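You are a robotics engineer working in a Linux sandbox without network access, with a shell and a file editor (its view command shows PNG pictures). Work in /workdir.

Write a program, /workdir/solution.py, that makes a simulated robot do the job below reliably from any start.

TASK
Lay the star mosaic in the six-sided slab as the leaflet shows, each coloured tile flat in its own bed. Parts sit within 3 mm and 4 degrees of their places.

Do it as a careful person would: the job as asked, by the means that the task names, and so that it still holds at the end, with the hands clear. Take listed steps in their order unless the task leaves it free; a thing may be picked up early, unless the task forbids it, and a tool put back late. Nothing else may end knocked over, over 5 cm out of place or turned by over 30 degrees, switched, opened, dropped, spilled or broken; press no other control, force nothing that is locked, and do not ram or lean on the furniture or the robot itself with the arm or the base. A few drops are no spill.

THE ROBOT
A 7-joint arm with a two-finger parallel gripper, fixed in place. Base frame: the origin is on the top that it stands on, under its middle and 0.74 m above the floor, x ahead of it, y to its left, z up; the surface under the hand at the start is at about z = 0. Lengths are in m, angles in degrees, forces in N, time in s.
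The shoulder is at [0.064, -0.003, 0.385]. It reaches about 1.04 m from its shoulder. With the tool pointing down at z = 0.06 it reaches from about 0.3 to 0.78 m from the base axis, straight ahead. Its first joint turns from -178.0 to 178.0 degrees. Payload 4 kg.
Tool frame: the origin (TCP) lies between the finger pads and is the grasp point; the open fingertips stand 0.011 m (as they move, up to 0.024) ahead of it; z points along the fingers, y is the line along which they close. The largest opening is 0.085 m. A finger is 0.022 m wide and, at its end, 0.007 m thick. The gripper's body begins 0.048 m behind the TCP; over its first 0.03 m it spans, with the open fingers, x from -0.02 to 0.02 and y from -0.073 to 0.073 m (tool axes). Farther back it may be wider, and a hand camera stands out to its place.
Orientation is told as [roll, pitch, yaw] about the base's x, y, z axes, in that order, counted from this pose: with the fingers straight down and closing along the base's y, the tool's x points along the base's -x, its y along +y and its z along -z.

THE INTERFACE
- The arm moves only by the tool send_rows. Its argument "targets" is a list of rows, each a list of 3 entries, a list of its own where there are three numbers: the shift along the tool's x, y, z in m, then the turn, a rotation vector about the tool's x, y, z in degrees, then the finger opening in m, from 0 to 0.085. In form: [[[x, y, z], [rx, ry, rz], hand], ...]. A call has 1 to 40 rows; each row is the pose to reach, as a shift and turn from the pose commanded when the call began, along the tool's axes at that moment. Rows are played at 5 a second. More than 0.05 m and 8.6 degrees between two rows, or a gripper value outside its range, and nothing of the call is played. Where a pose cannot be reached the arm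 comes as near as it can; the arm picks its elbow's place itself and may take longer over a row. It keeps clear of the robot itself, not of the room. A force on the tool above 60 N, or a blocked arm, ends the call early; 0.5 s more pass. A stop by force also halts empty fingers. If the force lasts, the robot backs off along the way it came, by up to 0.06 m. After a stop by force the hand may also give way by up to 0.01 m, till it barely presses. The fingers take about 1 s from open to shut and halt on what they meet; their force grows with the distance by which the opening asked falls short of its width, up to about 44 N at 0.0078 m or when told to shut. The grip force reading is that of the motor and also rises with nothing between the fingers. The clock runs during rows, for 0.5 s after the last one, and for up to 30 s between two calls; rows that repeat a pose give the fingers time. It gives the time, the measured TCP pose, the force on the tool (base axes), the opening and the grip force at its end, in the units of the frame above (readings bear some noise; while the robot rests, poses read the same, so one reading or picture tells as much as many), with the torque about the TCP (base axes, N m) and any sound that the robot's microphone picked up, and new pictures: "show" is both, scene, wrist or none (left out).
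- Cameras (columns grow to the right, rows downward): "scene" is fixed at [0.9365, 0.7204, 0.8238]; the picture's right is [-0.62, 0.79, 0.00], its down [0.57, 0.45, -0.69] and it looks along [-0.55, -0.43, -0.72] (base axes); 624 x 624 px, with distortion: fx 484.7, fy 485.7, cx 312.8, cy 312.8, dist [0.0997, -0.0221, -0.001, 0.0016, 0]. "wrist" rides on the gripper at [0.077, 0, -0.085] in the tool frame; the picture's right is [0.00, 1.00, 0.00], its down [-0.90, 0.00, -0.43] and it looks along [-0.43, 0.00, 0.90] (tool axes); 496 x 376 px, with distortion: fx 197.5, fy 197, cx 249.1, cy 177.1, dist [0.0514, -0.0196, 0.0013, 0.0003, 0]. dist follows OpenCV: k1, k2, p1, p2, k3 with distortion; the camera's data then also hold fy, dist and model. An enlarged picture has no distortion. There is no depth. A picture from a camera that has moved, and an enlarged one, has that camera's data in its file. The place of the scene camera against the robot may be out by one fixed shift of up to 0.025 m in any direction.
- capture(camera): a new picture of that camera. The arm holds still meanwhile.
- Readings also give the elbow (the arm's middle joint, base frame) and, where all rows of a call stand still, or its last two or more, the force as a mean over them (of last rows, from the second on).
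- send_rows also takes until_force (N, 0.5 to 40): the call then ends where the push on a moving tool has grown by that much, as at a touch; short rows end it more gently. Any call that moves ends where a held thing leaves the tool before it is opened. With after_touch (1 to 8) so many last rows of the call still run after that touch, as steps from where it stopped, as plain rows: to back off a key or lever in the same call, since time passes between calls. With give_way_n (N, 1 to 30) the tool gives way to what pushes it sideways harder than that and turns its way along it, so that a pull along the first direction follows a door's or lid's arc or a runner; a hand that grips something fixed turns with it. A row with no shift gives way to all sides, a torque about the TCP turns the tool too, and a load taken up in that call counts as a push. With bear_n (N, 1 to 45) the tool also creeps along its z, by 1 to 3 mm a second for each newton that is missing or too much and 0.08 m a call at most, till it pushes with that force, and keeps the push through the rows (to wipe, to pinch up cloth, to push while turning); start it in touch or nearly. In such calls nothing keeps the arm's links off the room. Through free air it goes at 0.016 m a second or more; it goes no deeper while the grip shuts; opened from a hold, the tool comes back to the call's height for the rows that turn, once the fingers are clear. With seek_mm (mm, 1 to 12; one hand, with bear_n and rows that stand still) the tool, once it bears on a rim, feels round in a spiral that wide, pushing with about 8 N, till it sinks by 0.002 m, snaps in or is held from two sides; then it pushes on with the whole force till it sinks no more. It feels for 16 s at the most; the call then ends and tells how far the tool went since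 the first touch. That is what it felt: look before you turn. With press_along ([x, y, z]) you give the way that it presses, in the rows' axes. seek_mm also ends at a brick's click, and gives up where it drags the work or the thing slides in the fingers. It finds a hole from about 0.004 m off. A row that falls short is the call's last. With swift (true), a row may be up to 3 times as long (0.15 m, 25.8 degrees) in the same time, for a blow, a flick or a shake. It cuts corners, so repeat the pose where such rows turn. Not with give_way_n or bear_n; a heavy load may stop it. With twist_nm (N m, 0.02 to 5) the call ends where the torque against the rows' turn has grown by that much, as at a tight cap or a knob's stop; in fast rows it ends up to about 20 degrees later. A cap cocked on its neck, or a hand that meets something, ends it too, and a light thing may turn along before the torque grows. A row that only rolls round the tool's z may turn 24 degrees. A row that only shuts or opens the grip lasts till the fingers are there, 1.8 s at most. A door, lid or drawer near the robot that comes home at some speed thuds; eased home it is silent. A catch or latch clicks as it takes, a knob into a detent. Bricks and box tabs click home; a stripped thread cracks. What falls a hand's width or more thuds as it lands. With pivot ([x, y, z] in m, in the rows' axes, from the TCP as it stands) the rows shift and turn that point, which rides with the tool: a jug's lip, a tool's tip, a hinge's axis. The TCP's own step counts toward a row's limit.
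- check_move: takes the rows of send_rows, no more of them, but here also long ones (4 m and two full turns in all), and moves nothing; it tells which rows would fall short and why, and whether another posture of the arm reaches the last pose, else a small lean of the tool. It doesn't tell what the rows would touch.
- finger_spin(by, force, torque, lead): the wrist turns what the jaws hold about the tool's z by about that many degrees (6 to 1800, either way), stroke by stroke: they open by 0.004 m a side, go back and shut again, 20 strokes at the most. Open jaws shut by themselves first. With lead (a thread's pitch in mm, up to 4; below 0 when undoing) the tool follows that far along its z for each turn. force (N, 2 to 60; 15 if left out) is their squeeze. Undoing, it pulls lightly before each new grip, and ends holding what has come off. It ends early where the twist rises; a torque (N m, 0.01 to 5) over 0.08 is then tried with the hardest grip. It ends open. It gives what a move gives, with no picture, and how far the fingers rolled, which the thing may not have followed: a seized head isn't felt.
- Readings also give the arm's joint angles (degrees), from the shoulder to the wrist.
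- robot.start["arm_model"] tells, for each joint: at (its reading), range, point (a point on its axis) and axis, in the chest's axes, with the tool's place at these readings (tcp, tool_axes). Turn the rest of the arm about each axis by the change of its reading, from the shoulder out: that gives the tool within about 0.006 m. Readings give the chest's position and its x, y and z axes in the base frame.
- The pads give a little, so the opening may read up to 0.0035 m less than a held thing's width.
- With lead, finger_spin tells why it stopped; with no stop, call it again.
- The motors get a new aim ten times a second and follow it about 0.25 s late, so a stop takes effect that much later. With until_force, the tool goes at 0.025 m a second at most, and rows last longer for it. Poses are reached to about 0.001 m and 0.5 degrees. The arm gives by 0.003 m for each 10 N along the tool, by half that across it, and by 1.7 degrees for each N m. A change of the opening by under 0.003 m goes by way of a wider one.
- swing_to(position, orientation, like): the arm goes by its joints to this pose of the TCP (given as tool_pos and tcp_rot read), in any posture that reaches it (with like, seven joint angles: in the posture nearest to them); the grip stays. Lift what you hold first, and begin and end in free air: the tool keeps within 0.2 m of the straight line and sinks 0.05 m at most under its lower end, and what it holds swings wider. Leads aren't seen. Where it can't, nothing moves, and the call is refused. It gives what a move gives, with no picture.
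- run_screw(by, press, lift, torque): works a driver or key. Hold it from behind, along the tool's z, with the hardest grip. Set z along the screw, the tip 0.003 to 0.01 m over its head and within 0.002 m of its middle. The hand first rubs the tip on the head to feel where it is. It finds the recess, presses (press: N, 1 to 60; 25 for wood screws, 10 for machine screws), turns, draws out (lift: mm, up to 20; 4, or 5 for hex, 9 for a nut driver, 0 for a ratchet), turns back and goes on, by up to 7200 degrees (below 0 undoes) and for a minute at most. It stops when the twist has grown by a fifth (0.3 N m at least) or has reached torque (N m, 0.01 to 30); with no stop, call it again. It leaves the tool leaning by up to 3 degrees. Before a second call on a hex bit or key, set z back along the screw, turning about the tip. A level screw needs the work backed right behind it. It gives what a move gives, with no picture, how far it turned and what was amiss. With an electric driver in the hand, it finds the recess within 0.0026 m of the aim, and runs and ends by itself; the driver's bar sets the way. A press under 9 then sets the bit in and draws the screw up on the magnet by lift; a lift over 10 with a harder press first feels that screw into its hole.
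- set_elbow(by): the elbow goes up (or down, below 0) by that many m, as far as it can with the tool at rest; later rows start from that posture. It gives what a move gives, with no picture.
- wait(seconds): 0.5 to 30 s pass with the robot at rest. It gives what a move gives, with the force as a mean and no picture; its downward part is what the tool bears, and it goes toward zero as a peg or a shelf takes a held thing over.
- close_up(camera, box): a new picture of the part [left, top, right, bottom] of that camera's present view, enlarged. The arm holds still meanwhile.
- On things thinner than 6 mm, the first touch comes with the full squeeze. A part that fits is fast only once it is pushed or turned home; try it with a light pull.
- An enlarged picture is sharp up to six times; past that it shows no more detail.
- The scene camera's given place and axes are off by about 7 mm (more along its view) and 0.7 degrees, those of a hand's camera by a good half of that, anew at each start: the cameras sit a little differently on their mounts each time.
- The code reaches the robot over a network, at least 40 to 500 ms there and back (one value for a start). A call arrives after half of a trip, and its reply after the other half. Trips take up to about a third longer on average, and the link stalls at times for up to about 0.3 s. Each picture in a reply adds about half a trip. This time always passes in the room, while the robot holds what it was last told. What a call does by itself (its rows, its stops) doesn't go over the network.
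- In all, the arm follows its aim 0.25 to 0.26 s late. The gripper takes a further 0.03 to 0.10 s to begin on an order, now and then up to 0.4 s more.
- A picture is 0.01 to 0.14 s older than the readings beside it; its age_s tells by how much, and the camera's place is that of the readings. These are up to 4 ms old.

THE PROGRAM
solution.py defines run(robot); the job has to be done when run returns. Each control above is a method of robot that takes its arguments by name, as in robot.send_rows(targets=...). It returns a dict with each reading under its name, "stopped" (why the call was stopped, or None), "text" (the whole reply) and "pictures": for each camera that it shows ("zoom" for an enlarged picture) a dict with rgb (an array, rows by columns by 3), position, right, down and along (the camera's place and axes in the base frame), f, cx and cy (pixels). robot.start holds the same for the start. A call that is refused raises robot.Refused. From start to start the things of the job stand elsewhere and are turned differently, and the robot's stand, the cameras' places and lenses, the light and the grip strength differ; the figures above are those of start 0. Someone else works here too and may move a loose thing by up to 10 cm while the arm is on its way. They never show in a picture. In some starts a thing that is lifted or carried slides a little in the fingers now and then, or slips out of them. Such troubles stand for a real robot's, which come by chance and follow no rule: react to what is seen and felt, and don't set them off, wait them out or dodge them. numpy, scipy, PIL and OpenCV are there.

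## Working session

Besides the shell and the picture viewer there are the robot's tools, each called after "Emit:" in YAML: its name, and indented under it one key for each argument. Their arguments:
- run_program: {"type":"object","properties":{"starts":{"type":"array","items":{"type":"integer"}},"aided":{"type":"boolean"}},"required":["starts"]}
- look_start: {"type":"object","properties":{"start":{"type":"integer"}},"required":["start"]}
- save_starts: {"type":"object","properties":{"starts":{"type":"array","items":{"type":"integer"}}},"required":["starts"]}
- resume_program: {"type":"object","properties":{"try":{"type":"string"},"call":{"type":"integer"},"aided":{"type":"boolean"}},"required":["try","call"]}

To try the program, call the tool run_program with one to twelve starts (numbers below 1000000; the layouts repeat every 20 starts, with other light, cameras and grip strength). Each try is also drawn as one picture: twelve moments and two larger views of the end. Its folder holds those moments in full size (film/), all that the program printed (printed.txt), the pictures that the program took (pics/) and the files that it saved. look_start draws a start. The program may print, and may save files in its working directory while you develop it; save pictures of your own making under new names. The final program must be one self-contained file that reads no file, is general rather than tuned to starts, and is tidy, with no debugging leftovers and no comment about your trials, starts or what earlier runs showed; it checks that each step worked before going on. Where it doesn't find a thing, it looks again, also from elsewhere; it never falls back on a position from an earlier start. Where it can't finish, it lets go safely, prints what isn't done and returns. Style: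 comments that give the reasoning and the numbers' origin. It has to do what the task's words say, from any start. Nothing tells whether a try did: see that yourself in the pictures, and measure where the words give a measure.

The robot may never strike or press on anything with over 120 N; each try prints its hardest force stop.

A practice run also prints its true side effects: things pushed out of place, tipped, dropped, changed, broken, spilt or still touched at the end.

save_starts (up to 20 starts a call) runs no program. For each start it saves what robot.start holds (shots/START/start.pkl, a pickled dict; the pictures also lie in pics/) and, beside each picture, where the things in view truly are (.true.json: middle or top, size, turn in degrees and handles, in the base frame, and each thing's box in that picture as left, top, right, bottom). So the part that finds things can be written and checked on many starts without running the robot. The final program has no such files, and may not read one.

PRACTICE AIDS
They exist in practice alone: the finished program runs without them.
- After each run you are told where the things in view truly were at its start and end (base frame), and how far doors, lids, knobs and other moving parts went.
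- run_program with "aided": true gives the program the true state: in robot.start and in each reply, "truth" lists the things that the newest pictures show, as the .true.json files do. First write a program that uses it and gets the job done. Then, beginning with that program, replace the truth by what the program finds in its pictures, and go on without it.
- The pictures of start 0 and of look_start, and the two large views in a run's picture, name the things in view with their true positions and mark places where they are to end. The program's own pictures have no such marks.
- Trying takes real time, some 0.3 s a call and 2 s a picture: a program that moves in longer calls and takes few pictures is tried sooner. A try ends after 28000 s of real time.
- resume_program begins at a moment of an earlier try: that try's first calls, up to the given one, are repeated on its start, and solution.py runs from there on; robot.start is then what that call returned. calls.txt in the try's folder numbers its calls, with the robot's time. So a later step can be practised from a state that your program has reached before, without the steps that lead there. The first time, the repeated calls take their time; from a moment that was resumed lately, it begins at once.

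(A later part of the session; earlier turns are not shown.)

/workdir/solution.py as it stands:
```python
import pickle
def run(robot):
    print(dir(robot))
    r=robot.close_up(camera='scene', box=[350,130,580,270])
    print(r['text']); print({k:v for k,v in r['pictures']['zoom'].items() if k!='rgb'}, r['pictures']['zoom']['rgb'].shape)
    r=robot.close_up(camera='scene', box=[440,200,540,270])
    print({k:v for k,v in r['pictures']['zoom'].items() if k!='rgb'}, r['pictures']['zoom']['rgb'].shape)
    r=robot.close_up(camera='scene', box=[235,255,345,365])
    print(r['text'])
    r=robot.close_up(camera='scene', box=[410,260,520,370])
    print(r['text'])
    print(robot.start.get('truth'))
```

Emit:
run_program:
  starts: [8]
  aided: true

```text
start 8: the program ran to its end; ended at 1 s after 4 calls; force stops 0; side effects: none; picture: runs/002_start8/film.png
truly, at the start (base frame, m): six-sided slab middle [0.352, 0.094, 0.009], turned 85.0 degrees; yellow tile middle [0.303, -0.429, 0.007], turned -176.0 degrees; red tile middle [0.553, 0.318, 0.007], turned 153.0 degrees; yellow tile middle [0.372, 0.28, 0.015], turned -5.0 degrees; red tile middle [0.193, -0.144, 0.007], turned 111.0 degrees; yellow tile middle [0.454, -0.092, 0.013], turned -179.0 degrees; red tile middle [0.369, 0.606, 0.007], turned 94.0 degrees; blue tile middle [0.11, -0.21, 0.007], turned -96.0 degrees; teal tile middle [0.508, 0.404, 0.007], turned 10.0 degrees; white tile middle [0.475, -0.195, 0.007], turned 111.0 degrees; blue tile middle [0.292, 0.481, 0.015], turned -12.0 degrees; teal tile middle [0.309, -0.095, 0.015], turned -86.0 degrees; white tile middle [0.422, 0.493, 0.015], turned -146.0 degrees; mosaic leaflet middle [0.119, 0.462, 0.133],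 turned 88.0 degrees; second tile board middle [0.355, 0.395, 0.004], turned 90.0 degrees
truly, at the end (base frame, m): six-sided slab middle [0.352, 0.094, 0.009], turned 85.0 degrees; yellow tile middle [0.303, -0.429, 0.007], turned -176.0 degrees; red tile middle [0.553, 0.318, 0.007], turned 153.0 degrees; yellow tile middle [0.372, 0.28, 0.015], turned -5.0 degrees; red tile middle [0.193, -0.144, 0.007], turned 111.0 degrees; yellow tile middle [0.454, -0.092, 0.013], turned -179.0 degrees; red tile middle [0.369, 0.606, 0.007], turned 94.0 degrees; blue tile middle [0.11, -0.21, 0.007], turned -96.0 degrees; teal tile middle [0.508, 0.404, 0.007], turned 10.0 degrees; white tile middle [0.475, -0.195, 0.007], turned 111.0 degrees; blue tile middle [0.292, 0.481, 0.015], turned -12.0 degrees; teal tile middle [0.309, -0.095, 0.015], turned -86.0 degrees; white tile middle [0.422, 0.493, 0.015], turned -146.0 degrees; mosaic leaflet middle [0.119, 0.462, 0.133], turned 88.0 degrees; second tile board middle [0.355, 0.395, 0.004], turned 90.0 degrees
': 621.7, 'age_s': 0.076} (624, 624, 3)
{'position': array([0.6949, 0.1515, 1.1317]), 'right': array([-0.0124,  0.9999,  0.    ]), 'down': array([ 0.9572,  0.0119, -0.2892]), 'along': array([-0.2892, -0.0036, -0.9573]), 'f': 3037.6, 'cx': -811.9, 'cy': 805.9, 'age_s': 0.103} (624, 624, 3)
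5.68 times; it has an f, cx and cy of its own
5.72 times; it has an f, cx and cy of its own
[{'name': 'six-sided slab', 'centre': [0.352, 0.094, 0.009], 'size': [0.234, 0.203, 0.018], 'yaw': 85.0, 'tilt': 0, 'foot_top_z': [0.0, 0.019]}, {'name': 'yellow tile', 'centre': [0.303, -0.429, 0.007], 'size': [0.07, 0.044, 0.014], 'yaw': -176.0, 'tilt': 0, 'foot_top_z': [0.0, 0.014]}, {'name': 'red tile', 'centre': [0.553, 0.318, 0.007], 'size': [0.07, 0.044, 0.014], 'yaw': 153.0, 'tilt': 0, 'foot_top_z': [0.0, 0.014]}, {'name': 'yellow tile', 'centre': [0.372, 0.28, 0.015], 'size': [0.07, 0.044, 0.014], 'yaw': -5.0, 'tilt': 0, 'foot_top_z': [0.008, 0.022]}, {'name': 'red tile', 'centre': [0.193, -0.144, 0.007], 'size': [0.07, 0.044, 0.014], 'yaw': 111.0, 'tilt': 0, 'foot_top_z': [0.0, 0.014]}, {'name': 'yellow tile', 'centre': [0.454, -0.092, 0.013], 'size': [0.07, 0.044, 0.014], 'yaw': -179.0, 'tilt': 10, 'foot_top_z': [0.0, 0.026]}, {'name': 'red tile', 'centre': [0.369, 0.606, 0.007], 'size': [0.07, 0.044, 0.014], 'yaw': 94.0, 'tilt': 0, 'foot_top_z': [0.0, 0.014]}, {'name': 'blue tile', 'centre': [0.11, -0.21, 0.007], 'size': [0.07, 0.044, 0.014], 'yaw': -96.0, 'tilt': 0, 'foot_top_z': [0.0, 0.014]}, {'name': 'teal tile', 'centre': [0.508, 0.404, 0.007], 'size': [0.07, 0.044, 0.014], 'yaw': 10.0, 'tilt': 0, 'foot_top_z': [0.0, 0.014]}, {'name': 'white tile', 'centre': [0.475, -0.195, 0.007], 'size': [0.07, 0.044, 0.014], 'yaw': 111.0, 'tilt': 0, 'foot_top_z': [0.0, 0.014]}, {'name': 'blue tile', 'centre': [0.292, 0.481, 0.015], 'size': [0.07, 0.044, 0.014], 'yaw': -12.0, 'tilt': 0, 'foot_top_z': [0.008, 0.022]}, {'name': 'teal tile', 'centre': [0.309, -0.095, 0.015], 'size': [0.07, 0.044, 0.014], 'yaw': -86.0, 'tilt': 0, 'foot_top_z': [0.008, 0.022]}, {'name': 'white tile',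 'centre': [0.422, 0.493, 0.015], 'size': [0.07, 0.044, 0.014], 'yaw': -146.0, 'tilt': 0, 'foot_top_z': [0.008, 0.022]}, {'name': 'mosaic leaflet', 'centre': [0.119, 0.462, 0.133], 'size': [0.42, 0.193, 0.265], 'yaw': 88.0, 'tilt': 0, 'foot_top_z': [0.0, 0.265]}, {'name': 'second tile board', 'centre': [0.355, 0.395, 0.004], 'size': [0.29, 0.17, 0.008], 'yaw': 90.0, 'tilt': 0, 'foot_top_z': [0.0, 0.008]}]
```

```bash
cd /workdir && ls -R runs/002_start8 && head -c 1200 runs/002_start8/printed.txt; cat runs/002_start8/calls.txt; python3 -c "
import cv2,glob,numpy as np
f=sorted(glob.glob('runs/002_start8/pics/*zoom*.png')); print(f)
I=[cv2.imread(x) for x in f]
cv2.imwrite('view/a.png',np.vstack([np.hstack(I[:2]),np.hstack(I[2:4])]))
"
```

```text
runs/002_start8:
calls.txt
film
film.png
pics
printed.txt
solution.py

runs/002_start8/film:
00_0s.png
01_0s.png
02_0s.png
03_0s.png
04_0s.png
05_0s.png
06_1s.png
07_1s.png
08_1s.png
09_1s.png
10_1s.png
11_1s.png

runs/002_start8/pics:
000_scene.json
000_scene.png
000_wrist.json
000_wrist.png
001_zoom.json
001_zoom.png
002_zoom.json
002_zoom.png
003_zoom.json
003_zoom.png
004_zoom.json
004_zoom.png
['Refused', '__class__', '__delattr__', '__dict__', '__dir__', '__doc__', '__eq__', '__firstlineno__', '__format__', '__ge__', '__getattr__', '__getattribute__', '__getstate__', '__gt__', '__hash__', '__init__', '__init_subclass__', '__le__', '__lt__', '__module__', '__ne__', '__new__', '__reduce__', '__reduce_ex__', '__repr__', '__setattr__', '__sizeof__', '__static_attributes__', '__str__', '__subclasshook__', '__weakref__', '_answer', '_n', 'start']
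2.81 times; it has an f, cx and cy of its own
{'position': array([0.6949, 0.1515, 1.1317]), 'right': array([-0.0124,  0.9999,  0.    ]), 'down': array([ 0.9572,  0.0119, -0.2892]), 'along': array([-0.2892, -0.0036, -0.9573]), 'f': 1316.4, 'cx': -102.5, 'cy': 621.7, 'age_s': 0.076} (624, 624, 3)
{'position': array([0.6949, 0.1515, 1.1317]), 'right': array([-0.0124,  0.9999,  0.    ]), 'down': array([ 0.9572,  0.0119, -0.2892]), 'along': array([-0.2892, -0.0036, -0.9573]), 'f': 3037.6, 'cx': -811.9, 'cy': 805.9, 'age_s': 0.103} (624, 624, 3)
5.68 times; it has an f, cx and cy of its own
5.72 times; it has an f, cx and cy of its own
[{'name': 'six-sided slab', 'centre': [0.352, 0.094, 0.009], 'size': [0.234, 0.203, 0.018], 'yaw': 85.0, 1 0.1 s close_up
2 0.3 s close_up
3 0.4 s close_up
4 0.6 s close_up
['runs/002_start8/pics/001_zoom.png', 'runs/002_start8/pics/002_zoom.png', 'runs/002_start8/pics/003_zoom.png', 'runs/002_start8/pics/004_zoom.png']
```

View /workdir/view/a.png

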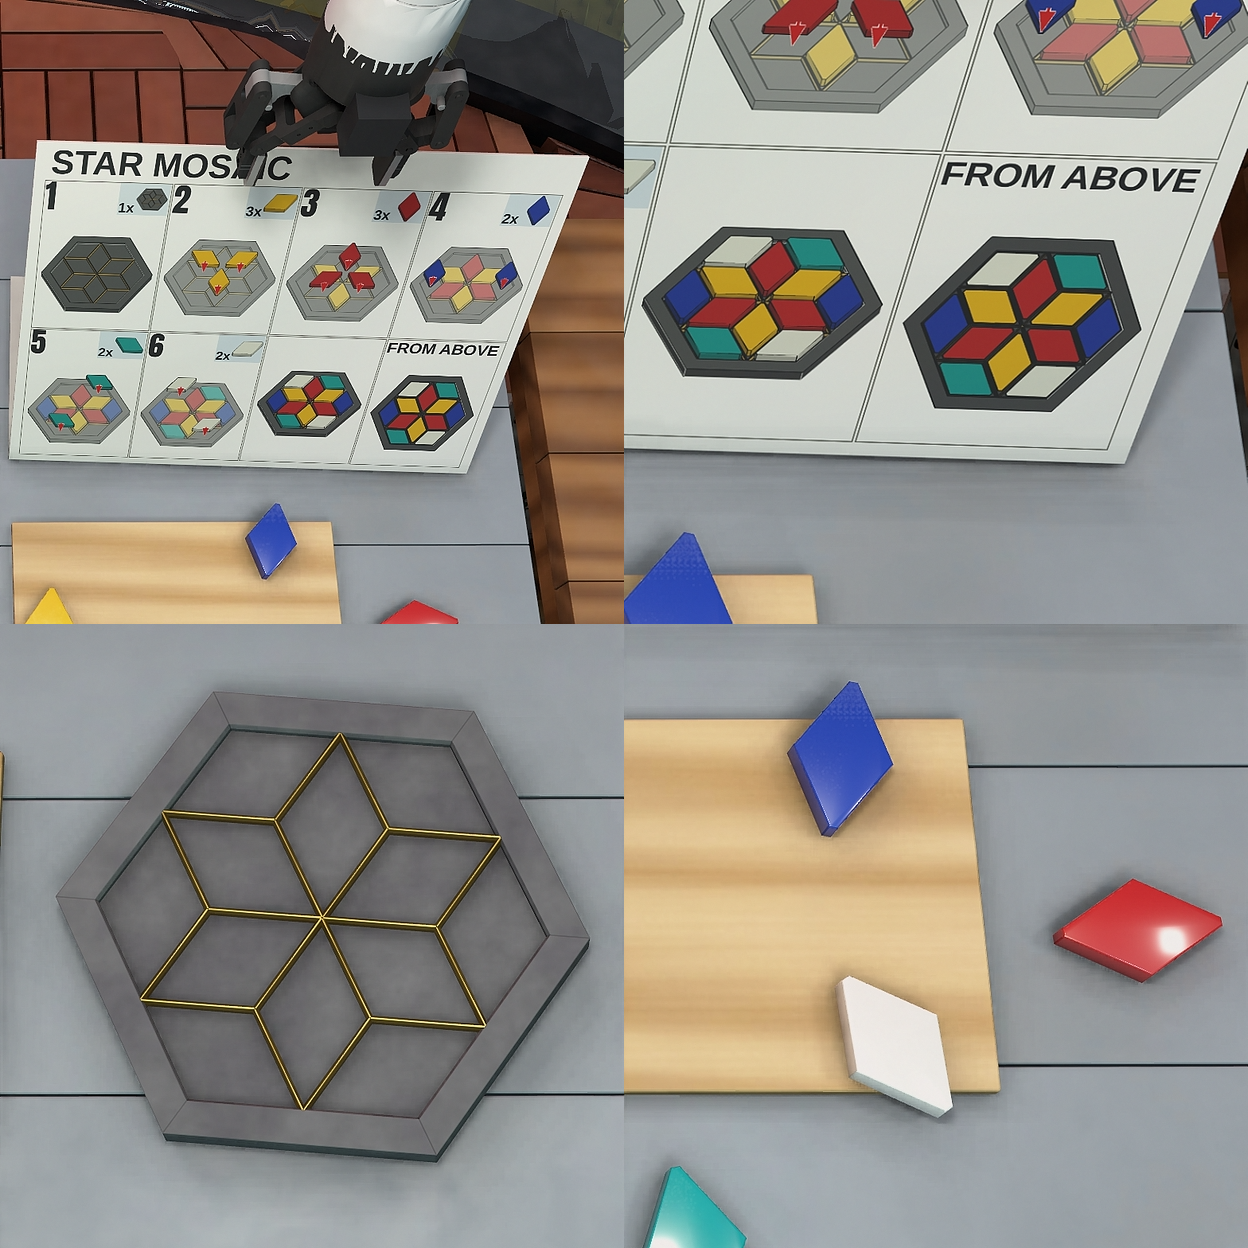

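View /workdir/runs/002_start8/film.png

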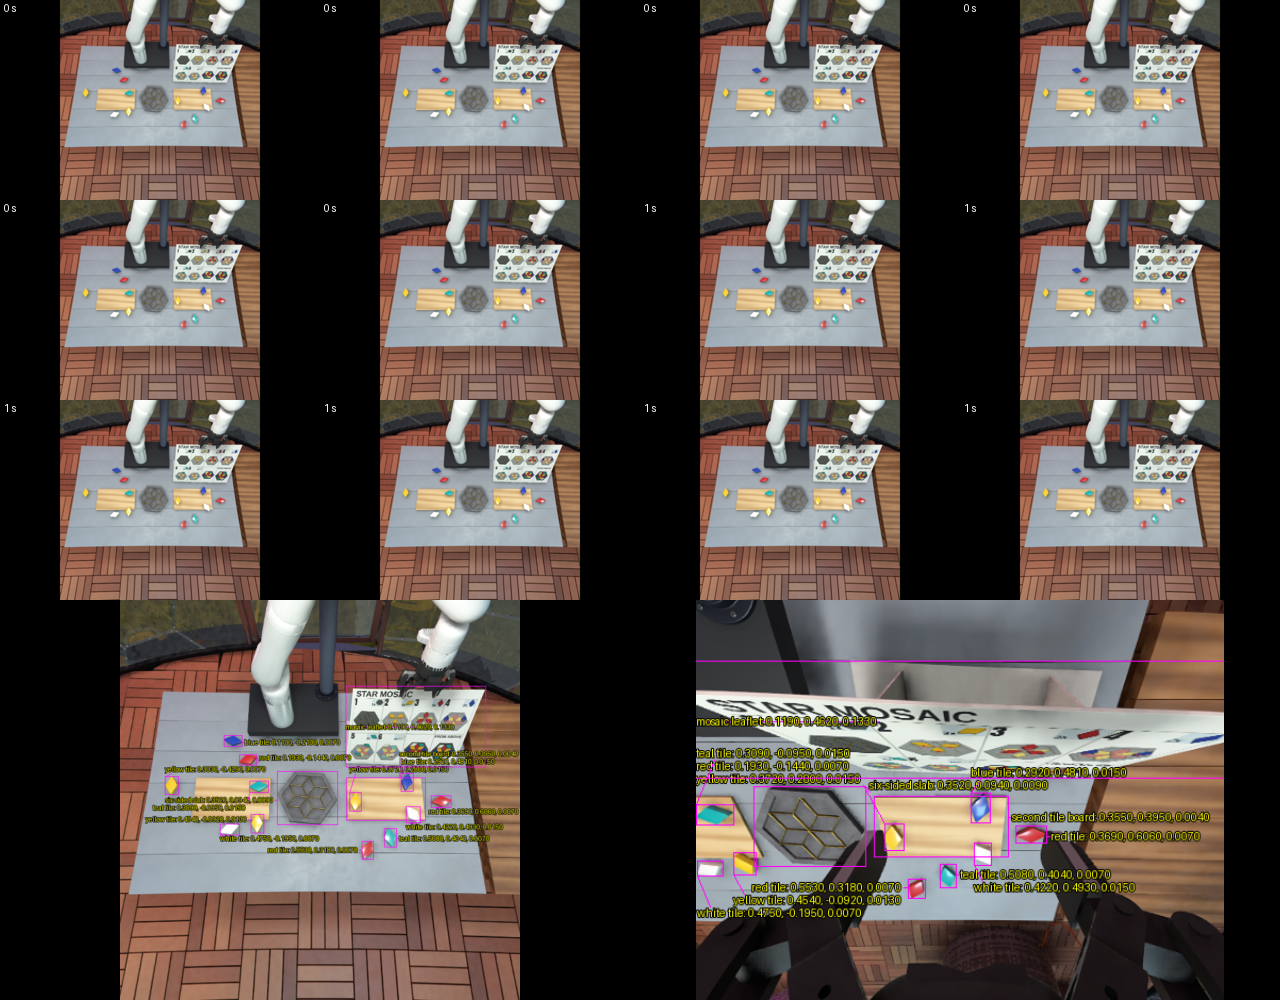

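```bash
cd /workdir && mkdir -p dev && cat > dev/lib0.py <<'EOF'
import numpy as np, pickle, time
from scipy.spatial.transform import Rotation as Rot
R0=np.diag([-1.,1.,-1.])
def rpy2R(r): return Rot.from_euler('xyz',r,degrees=True).as_matrix()@R0
def Rz(a): return Rot.from_euler('z',a,degrees=True).as_matrix()
def Ry(a): return Rot.from_euler('y',a,degrees=True).as_matrix()
def tool(yaw,lean=0): return Rz(yaw)@Ry(lean)@R0
class Arm:
    def __init__(s,robot):
        s.r=robot; s.log=[]; s.take(robot.start); s.hand=0.085; s.cp,s.cR=s.p.copy(),s.R.copy()
    def take(s,r):
        s.last=r; s.p=np.array(r['tool_pos']); s.R=rpy2R(r['tcp_rot'])
    def rows(s,poses,hand=None,**kw):
        if hand is not None: s.hand=hand
        T=[[list(map(float,s.cR.T@(p-s.cp))),list(map(float,Rot.from_matrix(s.cR.T@R).as_rotvec(degrees=True))),s.hand] for p,R in poses]
        r=s.r.send_rows(targets=T,**kw); s.take(r)
        if r['stopped']: s.cp,s.cR=s.p.copy(),s.R.copy()
        else: s.cp,s.cR=poses[-1]
        return r
    def go(s,p,R=None,hand=None,step=0.04,astep=8,hold=0,**kw):
        p=np.array(p,float); R=s.cR if R is None else R
        w=Rot.from_matrix(R@s.cR.T).as_rotvec()
        n=max(1,int(np.ceil(max(np.linalg.norm(p-s.cp)/step,np.degrees(np.linalg.norm(w))/astep))))
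        P=[(s.cp+(p-s.cp)*k/n,Rot.from_rotvec(w*k/n).as_matrix()@s.cR) for k in range(1,n+1)]+[(p,R)]*hold
        for i in range(0,len(P),40):
            r=s.rows(P[i:i+40],hand,**kw)
            if r['stopped']: break
        e=Rot.from_matrix(s.R@R.T).as_rotvec(degrees=True)
        print('go',p.round(4),'err',((s.p-p)*1000).round(1),e.round(2),'t',r['time'],'F',r['force'],'op',r['opening'],r['grip_force'],'q',r['joint angles'],r['stopped'])
        return r
    def zoom(s,pt,half,tag=''):
        C=s.p+s.R@np.array([0.077,0,-0.085]); A=s.R@np.array([[0,1,0],[-0.9033,0,-0.4291],[-0.4291,0,0.9033]]).T
        q=A.T@(np.array(pt)-C); u=197.5*q[0]/q[2]+249.1; v=197*q[1]/q[2]+177.1; h=197.5*half/q[2]
        box=[max(0,int(u-h)),max(0,int(v-h)),min(496,int(u+h)),min(376,int(v+h))]
        r=s.r.close_up(camera='wrist',box=box); s.log.append(dict(tag=tag,p=s.p.copy(),R=s.R.copy(),pic=r['pictures']['zoom'],box=box,truth=r.get('truth'),op=s.last['opening']))
        return r
    def cap(s,cam='wrist',tag=''):
        r=s.r.capture(camera=cam); s.log.append(dict(tag=tag,p=s.p.copy(),R=s.R.copy(),pic=r['pictures'][cam],truth=r.get('truth'),op=s.last['opening'])); return r
    def save(s): pickle.dump(s.log,open('log.pkl','wb'))
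EOF
cat dev/lib0.py > solution.py; cat >> solution.py <<'EOF'
def run(robot):
    a=Arm(robot)
    c=np.array([0.352,0.094,0.015])
    a.go([0.4,0.2,0.34])
    for yaw,lean,h,off in [(0,0,0.12,0),(90,0,0.10,0),(180,0,0.10,0),(180,25.4,0.08,0.03),(90,25.4,0.08,0.03),(30,0,0.05,0.0)]:
        R=tool(yaw,lean)
        cam=R@np.array([0.077,0,-0.085]); d=R@np.array([-0.4291*0.6,0,0.9033]) 
        p=c-d*(h+0.1)/-d[2]-cam
        a.go(p,R,hold=1)
        r=a.zoom(c,0.125,'slab')
        if yaw==0: print(r.keys()); print(a.last['text']); a.cap()
    a.zoom(c,0.03,'mid')
    a.zoom(c+[0.0,0.085,0],0.03,'rim')
    # fingertip lead by opening, on the bare table
    for op in (0.085,0.06,0.045,0.038,0.02,0.0):
        a.go([0.55,0.094,0.045],tool(0),hand=op,hold=4)
        a.go([0.55,0.094,0.028 if op<0.07 else 0.016])
        r=a.go([0.55,0.094,0.0],step=0.001,until_force=3)
        if op==0.085: print(r['text'])
        r=robot.wait(seconds=0.5); print('  TOUCH',op,r['tool_pos'],r['force'],r['opening'])
        a.cap(tag='op%g'%op) if op in (0.038,0.0) else 0
        a.go([0.55,0.094,0.06])
    for name,d,ang,yaw in [('bed',0.043,-5,-5),('outer bed',0.074,25,115),('rim',0.095,-5,85),('divider',0.025,25,115-90),('centre',0,0,0)]:
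        q=c[:2]+d*np.array([np.cos(np.radians(ang)),np.sin(np.radians(ang))])
        a.go([*q,0.06],tool(yaw)); a.go([*q,0.048])
        a.go([*q,0.02],step=0.001,until_force=3)
        r=robot.wait(seconds=0.5); print('  TOUCH',name,r['tool_pos'],r['force'])
        a.go([*q,0.06])
    t=np.array([0.553,0.318,0.007])
    a.go([0.5,0.3,0.1],hand=0.085,hold=4)
    for yaw,lean,h in [(153,0,0.03),(63,0,0.03),(63,25.4,0.05),(63,-30,0.04),(153,-30,0.04),(3,-30,0.04)]:
        R=tool(yaw,lean); 
        a.go(t+[0,0,h]+R@np.array([0.0,0,-0.02]),R,hold=1)
        a.zoom(t,0.042,'tile')
    a.save()
EOF
```

```text
(no output)
```

Emit:
run_program:
  starts: [8]
  aided: true

```text
start 8: the program ran to its end; ended at 121 s after 86 calls; force stops 0; side effects: none; picture: runs/003_start8/film.png
truly, at the start (base frame, m): six-sided slab middle [0.352, 0.094, 0.009], turned 85.0 degrees; yellow tile middle [0.303, -0.429, 0.007], turned -176.0 degrees; red tile middle [0.553, 0.318, 0.007], turned 153.0 degrees; yellow tile middle [0.372, 0.28, 0.015], turned -5.0 degrees; red tile middle [0.193, -0.144, 0.007], turned 111.0 degrees; yellow tile middle [0.454, -0.092, 0.013], turned -179.0 degrees; red tile middle [0.369, 0.606, 0.007], turned 94.0 degrees; blue tile middle [0.11, -0.21, 0.007], turned -96.0 degrees; teal tile middle [0.508, 0.404, 0.007], turned 10.0 degrees; white tile middle [0.475, -0.195, 0.007], turned 111.0 degrees; blue tile middle [0.292, 0.481, 0.015], turned -12.0 degrees; teal tile middle [0.309, -0.095, 0.015], turned -86.0 degrees; white tile middle [0.422, 0.493, 0.015], turned -146.0 degrees; mosaic leaflet middle [0.119, 0.462, 0.133], turned 88.0 degrees; second tile board middle [0.355, 0.395, 0.004], turned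 90.0 degrees
truly, at the end (base frame, m): six-sided slab middle [0.352, 0.095, 0.009], turned 85.0 degrees; yellow tile middle [0.303, -0.429, 0.007], turned -176.0 degrees; red tile middle [0.508, 0.35, 0.007], turned 153.0 degrees; yellow tile middle [0.372, 0.28, 0.015], turned -5.0 degrees; red tile middle [0.193, -0.144, 0.007], turned 111.0 degrees; yellow tile middle [0.457, -0.09, 0.012], turned 179.0 degrees; blue tile middle [0.11, -0.21, 0.007], turned -96.0 degrees; teal tile middle [0.508, 0.404, 0.007], turned 10.0 degrees; white tile middle [0.475, -0.195, 0.007], turned 111.0 degrees; blue tile middle [0.292, 0.481, 0.015], turned -12.0 degrees; teal tile middle [0.309, -0.095, 0.015], turned -86.0 degrees; second tile board middle [0.355, 0.395, 0.004], turned 90.0 degrees; mosaic leaflet middle [0.119, 0.462, 0.133], turned 88.0 degrees
, 95.9, 71.0, 93.7] None
go [0.3747 0.1046 0.02  ] err [-25.3  37.1  22.1] [-0.18 -0.08 -0.5 ] t 90.4 F [-0.5, -0.9, 2.0] op 0.0 21.5 q [-17.9, 81.8, -71.4, 128.7, 95.2, 70.6, 94.1] stopped in row 2: the force on the tool changed by as much as was asked; the commanded pose now lies on the row's line, as far along as the tool got
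  TOUCH divider [0.3493, 0.1429, 0.042] [-0.3, 1.1, -1.1]
go [0.3747 0.1046 0.06  ] err [-0.1  0.8 -1.4] [0.09 0.04 0.1 ] t 92.5 F [0.1, -1.0, 0.3] op 0.0 21.5 q [-25.6, 79.3, -73.1, 127.3, 91.6, 70.2, 104.3] None
go [0.352 0.094 0.06 ] err [ 0.1  1.4 -1.5] [-0.2 -0.2  0.1] t 93.9 F [-0.3, 0.7, 0.4] op 0.0 22.0 q [-26.4, 79.3, -72.8, 131.8, 93.5, 70.3, 75.8] None
go [0.352 0.094 0.048] err [-0.7  0.7 -1.1] [-0.1 -0.1  0.2] t 94.8 F [0.6, 0.7, 0.2] op 0.0 21.2 q [-26.2, 80.6, -71.2, 131.7, 95.6, 69.9, 75.3] None
go [0.352 0.094 0.02 ] err [ 0.2  0.2 22.2] [-0.2 -0.1  0.3] t 97.0 F [-0.3, 0.2, 0.2] op 0.0 21.8 q [-26.2, 81.1, -70.5, 131.6, 96.4, 69.7, 75.2] stopped in row 8: the force on the tool changed by as much as was asked; the commanded pose now lies on the row's line, as far along as the tool got
  TOUCH centre [0.3523, 0.0941, 0.0422] [0.5, 0.0, -0.1]
go [0.352 0.094 0.06 ] err [ 0.  -0.9 -0.4] [ 0.  -0.1 -0. ] t 98.9 F [0.0, -0.1, -0.2] op 0.0 21.5 q [-26.7, 78.6, -72.4, 132.0, 93.3, 69.6, 76.1] None
go [0.5 0.3 0.1] err [ 2.4 -0.6  0.4] [ 0.1  0.2 -0.1] t 101.7 F [-0.1, 0.1, -1.3] op 0.0852 0.0 q [0.4, 79.4, -77.1, 86.1, 78.2, 78.2, 96.1] None
go [0.553 0.318 0.057] err [-26.9  -9.2  21.1] [  0.29  -0.1  -76.  ] t 104.5 F [0.2, 0.6, -0.4] op 0.0852 0.0 q [1.2, 92.5, -92.0, 80.8, 93.0, 91.3, 175.1] None
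go [0.553 0.318 0.057] err [-25.8  -9.4  20.8] [  0.39   0.18 -76.  ] t 107.9 F [-0.3, 0.2, 0.4] op 0.0852 0.0 q [1.0, 92.8, -92.4, 80.7, 93.2, 91.5, 85.4] None
go [0.5569 0.3256 0.0751] err [-23.2 -18.   20.5] [  0.13   0.42 -75.93] t 109.7 F [-0.2, 0.4, -0.4] op 0.0852 0.1 q [5.0, 95.6, -99.0, 49.6, 75.9, 102.5, 109.9] None
go [0.5485 0.3091 0.0643] err [-32.5   2.   21.8] [  0.25   0.12 -75.75] t 112.1 F [0.5, -0.2, -1.1] op 0.0852 0.0 q [9.0, 87.7, -79.3, 102.3, 114.9, 96.1, 55.0] None
go [0.5619 0.3135 0.0643] err [-37.4 -14.8  21.5] [  0.18  -0.12 -76.1 ] t 115.7 F [-1.2, -0.3, -0.4] op 0.0852 0.1 q [-19.1, 80.2, -70.2, 103.7, 88.8, 38.7, 172.6] None
go [0.543  0.3175 0.0643] err [-19.4   0.9  21.8] [ 6.0e-02  9.0e-02 -7.6e+01] t 120.7 F [0.4, -0.2, 0.0] op 0.0852 0.1 q [24.6, 83.4, -67.2, 62.2, 84.9, 100.8, 23.4] None
```

```bash
cd /workdir && cut -c1-215 runs/003_start8/printed.txt | head -64
```

```text
go [0.4  0.2  0.34] err [ 1.5 -1.1 -0.3] [ 0.1  0.1 -0. ] t 3.1 F [0.2, -1.4, 0.5] op 0.0853 0.1 q [34.7, 15.7, 6.1, 101.0, -2.0, 63.5, 152.0] None
go [0.3663 0.094  0.15  ] err [-0.9  0.   0.9] [0. 0. 0.] t 5.1 F [-0.8, -0.2, -0.3] op 0.0853 0.1 q [14.9, 29.1, -2.5, 129.3, 3.3, 21.6, 159.8] None
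dict_keys(['stopped', 'text', '1.74 times; it has an f, cx and cy of its own', 'truth', 'pictures'])
time: 5.1
tool_pos: [0.3654, 0.094, 0.1509]
tcp_rot: [0.0, 0.0, 0.0]
force: [-0.8, -0.2, -0.3]
torque: [-0.01, 0.01, 0.0]
opening: 0.0853
grip_force: 0.1
joint angles: [14.9, 29.1, -2.5, 129.3, 3.3, 21.6, 159.8]
elbow: [0.2582, 0.0469, 0.7486]
joints allow a turn about the tool's z of: [360.0, -80.0]
chest position: [-0.0001, -0.0001, 0.3847]
chest axes: [[1.0, 0.0, 0.0], [0.0, 1.0, 0.0], [0.0, 0.0, 1.0]]
go [0.352 0.114 0.13 ] err [-0.5 -0.2  0.6] [-0.   0.2  0.1] t 8.7 F [0.1, -0.2, -0.3] op 0.0853 0.0 q [-21.9, 55.2, -66.4, 129.8, 72.9, 51.8, 175.7] None
go [0.332 0.094 0.13 ] err [14.7 17.3  0.9] [ 9.00e-02 -6.00e-02 -7.44e+01] t 11.0 F [0.7, 1.1, 0.6] op 0.0853 0.0 q [-19.2, 103.7, -114.3, 131.1, 84.7, 117.2, 175.4] None
go [0.2888 0.094  0.0852] err [46.3 58.   1.1] [  0.1   -0.35 -74.17] t 12.8 F [0.6, -0.3, 0.0] op 0.0853 0.1 q [4.9, 90.9, -84.0, 120.5, 85.1, 109.4, 159.0] None
go [0.352  0.1572 0.0852] err [ 61.  -47.9   0.8] [ -0.18  -0.23 -74.17] t 16.2 F [-0.6, -0.6, -0.2] op 0.0853 0.1 q [-19.6, 86.3, -79.3, 93.5, 65.8, 93.4, 123.8] None
go [0.3817 0.1111 0.08  ] err [ -5.3 -43.2   0.8] [ 1.10e-01 -1.00e-02 -7.44e+01] t 19.0 F [-0.4, 0.0, 0.6] op 0.0853 0.0 q [-32.5, 74.8, -74.1, 128.8, 87.7, 68.2, 41.9] None
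go [0.55  0.094 0.045] err [-143.2 -193.3    0.9] [ 9.0e-02 -6.0e-02 -7.4e+01] t 22.1 F [0.4, 0.1, 0.3] op 0.0853 0.1 q [-58.1, 77.5, -68.4, 121.8, 90.5, 65.1, 44.6] None
go [0.55  0.094 0.016] err [-138.5 -190.    11.4] [  1.43  -1.48 -73.99] t 22.9 F [3.7, 2.8, 20.3] op 0.0864 1.3 q [-57.6, 79.5, -66.1, 122.4, 95.6, 63.2, 41.8] None
go [0.55  0.094 0.   ] err [-137.1 -189.5   27.1] [  2.36  -2.04 -73.88] t 24.2 F [0.3, -0.3, 3.3] op 0.0861 1.1 q [-58.1, 79.5, -66.0, 123.0, 96.7, 62.4, 41.3] stopped in row 3: the force on the tool changed by as 
time: 24.2
tool_pos: [0.4129, -0.0955, 0.0271]
tcp_rot: [2.9, -0.2, -73.9]
force: [0.3, -0.3, 3.3]
torque: [0.05, -0.13, 0.0]
opening: 0.0861
grip_force: 1.1
joint angles: [-58.1, 79.5, -66.0, 123.0, 96.7, 62.4, 41.3]
elbow: [0.2711, -0.3546, 0.4667]
joints allow a turn about the tool's z of: [220.0, -130.0]
chest position: [-0.0001, -0.0001, 0.3847]
chest axes: [[1.0, 0.0, 0.0], [0.0, 1.0, 0.0], [0.0, 0.0, 1.0]]
stopped in row 3: the force on the tool changed by as much as was asked; the commanded pose now lies on the row's line, as far along as the tool got
  TOUCH 0.085 [0.4132, -0.0954, 0.0272] [-0.5, -0.4, 2.7] 0.0861
go [0.55  0.094 0.06 ] err [-1.4 -2.8 -1.8] [-0.11  0.38 -0.1 ] t 27.8 F [0.5, 0.4, 0.0] op 0.0854 0.0 q [-26.1, 80.2, -72.3, 97.5, 84.4, 70.0, 36.7] None
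go [0.55  0.094 0.045] err [-0.1 -0.9 -2.1] [-0.4  0.4  0. ] t 32.0 F [0.2, -0.6, -0.4] op 0.0605 0.0 q [-24.9, 84.0, -74.0, 93.6, 84.6, 74.2, 113.0] None
go [0.55  0.094 0.028] err [ 0.  -1.8 -3. ] [-0.4  0.4  0. ] t 32.8 F [-0.2, 0.5, 0.3] op 0.0605 0.0 q [-24.7, 85.4, -72.4, 93.2, 86.0, 72.8, 112.8] None
go [0.55  0.094 0.   ] err [-0.5 -0.6 19. ] [-0.3  0.4  0. ] t 35.2 F [0.4, -0.2, 0.4] op 0.0605 0.0 q [-24.7, 86.5, -72.7, 93.2, 87.0, 73.0, 112.5] stopped in row 9: the force on the tool changed by as much as was 
  TOUCH 0.06 [0.5497, 0.0935, 0.019] [-0.2, -0.2, 0.4] 0.0605
go [0.55  0.094 0.06 ] err [0.7 0.4 0.4] [ 0.  -0.1 -0. ] t 37.4 F [0.4, 0.1, 0.0] op 0.0605 0.0 q [-24.9, 82.2, -74.8, 93.6, 82.7, 74.9, 113.3] None
go [0.55  0.094 0.045] err [ 0.3 -0.3  0.6] [0.1 0.  0. ] t 39.0 F [-0.2, -0.7, 0.4] op 0.0451 0.0 q [-25.3, 84.0, -74.5, 94.0, 84.8, 74.1, 112.8] None
go [0.55  0.094 0.028] err [-0.1  0.6  0.5] [ 0.1  0.1 -0. ] t 39.8 F [0.4, 0.4, -0.8] op 0.0451 0.0 q [-24.9, 85.3, -73.0, 93.7, 86.1, 72.7, 112.5] None
go [0.55  0.094 0.   ] err [-0.6  0.3 21.7] [0.  0.1 0. ] t 42.2 F [-0.7, 0.3, 0.9] op 0.0451 0.0 q [-24.8, 85.8, -72.3, 93.7, 86.7, 72.1, 112.3] stopped in row 9: the force on the tool changed by as much as was ask
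  TOUCH 0.045 [0.5495, 0.0943, 0.0217] [-0.2, 0.0, -1.1] 0.0451
go [0.55  0.094 0.06 ] err [-1.3 -1.1  1.3] [ 0.1 -0.1 -0. ] t 44.1 F [-0.2, -0.1, 0.0] op 0.0451 0.1 q [-25.4, 81.6, -74.3, 94.6, 82.6, 73.8, 113.0] None
go [0.55  0.094 0.045] err [-0.2 -0.7  0.1] [0.1 0.  0. ] t 45.7 F [0.2, 0.6, 0.8] op 0.0383 0.0 q [-25.2, 83.5, -73.7, 94.3, 84.4, 73.3, 112.7] None
go [0.55  0.094 0.028] err [ 0.8 -0.8 -0.1] [0.1 0.  0. ] t 46.6 F [1.1, 0.2, -0.2] op 0.0383 0.0 q [-24.9, 84.9, -72.2, 93.7, 85.8, 71.9, 112.7] None
go [0.55  0.094 0.   ] err [ 0.9 -0.7 22.6] [0. 0. 0.] t 48.4 F [0.0, 0.8, 0.4] op 0.0383 0.1 q [-24.8, 85.2, -71.7, 93.6, 86.1, 71.5, 112.6] stopped in row 6: the force on the tool changed by as much as was asked; 
  TOUCH 0.038 [0.5509, 0.0933, 0.0226] [0.0, 0.0, -0.7] 0.0383
go [0.55  0.094 0.06 ] err [-0.8  0.4  0.2] [ 0.1 -0.1  0. ] t 50.5 F [0.0, -0.6, -0.6] op 0.0383 0.0 q [-25.1, 81.3, -73.7, 94.6, 82.4, 73.1, 112.9] None
go [0.55  0.094 0.045] err [-0.1  1.   0. ] [ 0.1 -0.1  0. ] t 52.1 F [-0.3, 0.8, -0.1] op 0.0205 0.0 q [-24.9, 83.0, -73.1, 94.2, 84.0, 72.6, 112.7] None
go [0.55  0.094 0.028] err [-0.9  0.6 -0.7] [0.1 0.  0. ] t 53.0 F [1.2, 1.3, -0.5] op 0.0205 0.1 q [-24.7, 84.4, -71.5, 94.0, 85.4, 71.2, 112.3] None
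go [0.55  0.094 0.   ] err [-0.9  0.3 24. ] [0. 0. 0.] t 55.0 F [0.0, 0.2, 0.2] op 0.0205 0.0 q [-24.6, 84.6, -71.2, 93.9, 85.6, 70.8, 112.3] stopped in row 7: the force on the tool changed by as much as was asked; 
  TOUCH 0.02 [0.5492, 0.0943, 0.024] [0.4, -0.3, 0.5] 0.0205
go [0.55  0.094 0.06 ] err [1.2 1.  0.2] [ 0.1 -0.2  0. ] t 56.9 F [-0.1, -0.2, 0.3] op 0.0205 0.1 q [-24.8, 80.9, -73.1, 94.1, 81.9, 72.5, 113.3] None
go [0.55  0.094 0.045] err [ 0.4  1.5 -1.2] [ 0.1 -0.1  0. ] t 58.5 F [-0.3, 0.3, 0.1] op 0.0 21.9 q [-24.7, 82.7, -72.4, 94.1, 83.8, 71.9, 112.7] None
go [0.55  0.094 0.028] err [-0.1  1.3 -0.9] [ 0.1 -0.1  0. ] t 59.4 F [-0.1, -0.1, 0.4] op 0.0 21.7 q [-24.4, 84.0, -70.9, 93.9, 85.1, 70.6, 112.4] None
go [0.55  0.094 0.   ] err [ 1.   0.2 23.8] [ 0.1 -0.1  0. ] t 61.2 F [0.2, 0.6, 0.6] op 0.0 21.1 q [-24.5, 84.3, -70.7, 93.7, 85.3, 70.3, 112.5] stopped in row 6: the force on the tool changed by as much as was ask
  TOUCH 0.0 [0.551, 0.0941, 0.0238] [0.8, -0.1, 0.4] 0.0
go [0.55  0.094 0.06 ] err [-0.7  0.6  0.9] [-0.  -0.1 -0. ] t 63.3 F [-1.0, 0.7, 0.4] op 0.0 21.5 q [-24.9, 80.4, -72.6, 94.6, 81.5, 71.9, 113.1] None
go [0.3948 0.0903 0.06  ] err [0.7 1.  1.5] [-0.02 -0.2  -0.1 ] t 64.7 F [-0.4, 0.3, 0.3] op 0.0 22.1 q [-28.1, 77.3, -71.8, 124.4, 89.6, 68.0, 80.7] None
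```

```bash
cd /workdir && grep TOUCH runs/003_start8/printed.txt; ls runs/003_start8; python3 -c "
import pickle,cv2,numpy as np
L=pickle.load(open('runs/003_start8/log.pkl','rb'))
for i,l in enumerate(L): print(i,l['tag'],l['pic']['rgb'].shape,l['pic']['f'],l.get('box'))
def sq(a): 
    o=np.zeros((496,496,3),np.uint8); o[:a.shape[0],:a.shape[1]]=a[:496,:496,::-1]; return o
idx=[0,1,2,9,11,14]
I=[sq(L[i]['pic']['rgb']) for i in idx]
cv2.imwrite('view/a.png',np.vstack([np.hstack(I[:3]),np.hstack(I[3:6])]))
"
```

```text
  TOUCH 0.085 [0.4132, -0.0954, 0.0272] [-0.5, -0.4, 2.7] 0.0861
  TOUCH 0.06 [0.5497, 0.0935, 0.019] [-0.2, -0.2, 0.4] 0.0605
  TOUCH 0.045 [0.5495, 0.0943, 0.0217] [-0.2, 0.0, -1.1] 0.0451
  TOUCH 0.038 [0.5509, 0.0933, 0.0226] [0.0, 0.0, -0.7] 0.0383
  TOUCH 0.02 [0.5492, 0.0943, 0.024] [0.4, -0.3, 0.5] 0.0205
  TOUCH 0.0 [0.551, 0.0941, 0.0238] [0.8, -0.1, 0.4] 0.0
  TOUCH bed [0.3947, 0.0899, 0.0374] [0.8, 0.8, 0.1]
  TOUCH outer bed [0.4137, 0.1173, 0.0423] [-0.8, -0.5, -0.2]
  TOUCH rim [0.4183, 0.1257, 0.0374] [0.0, -0.1, 0.1]
  TOUCH divider [0.3493, 0.1429, 0.042] [-0.3, 1.1, -1.1]
  TOUCH centre [0.3523, 0.0941, 0.0422] [0.5, 0.0, -0.1]
calls.txt
film
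film.png
log.pkl
pics
printed.txt
solution.py
0 slab (375, 496, 3) 344.0 [140, 35, 357, 253]
1  (376, 496, 3) 197.5 None
2 slab (375, 496, 3) 313.2 [128, 24, 368, 264]
3 slab (375, 496, 3) 314.4 [129, 26, 368, 265]
4 slab (375, 496, 3) 277.0 [112, 11, 385, 283]
5 slab (375, 496, 3) 276.1 [115, 8, 388, 281]
6 slab (375, 496, 3) 250.1 [90, 0, 411, 302]
7 mid (375, 496, 3) 965.7 [212, 103, 289, 180]
8 rim (375, 496, 3) 824.8 [298, 6, 390, 98]
9 op0.038 (376, 496, 3) 197.5 None
10 op0 (376, 496, 3) 197.5 None
11 tile (375, 496, 3) 807.4 [177, 148, 268, 240]
12 tile (375, 496, 3) 826.4 [219, 157, 309, 247]
13 tile (375, 496, 3) 890.2 [221, 184, 304, 268]
14 tile (375, 496, 3) 823.3 [219, 118, 310, 208]
15 tile (375, 496, 3) 781.5 [175, 109, 270, 204]
16 tile (375, 496, 3) 728.9 [232, 93, 334, 195]
```

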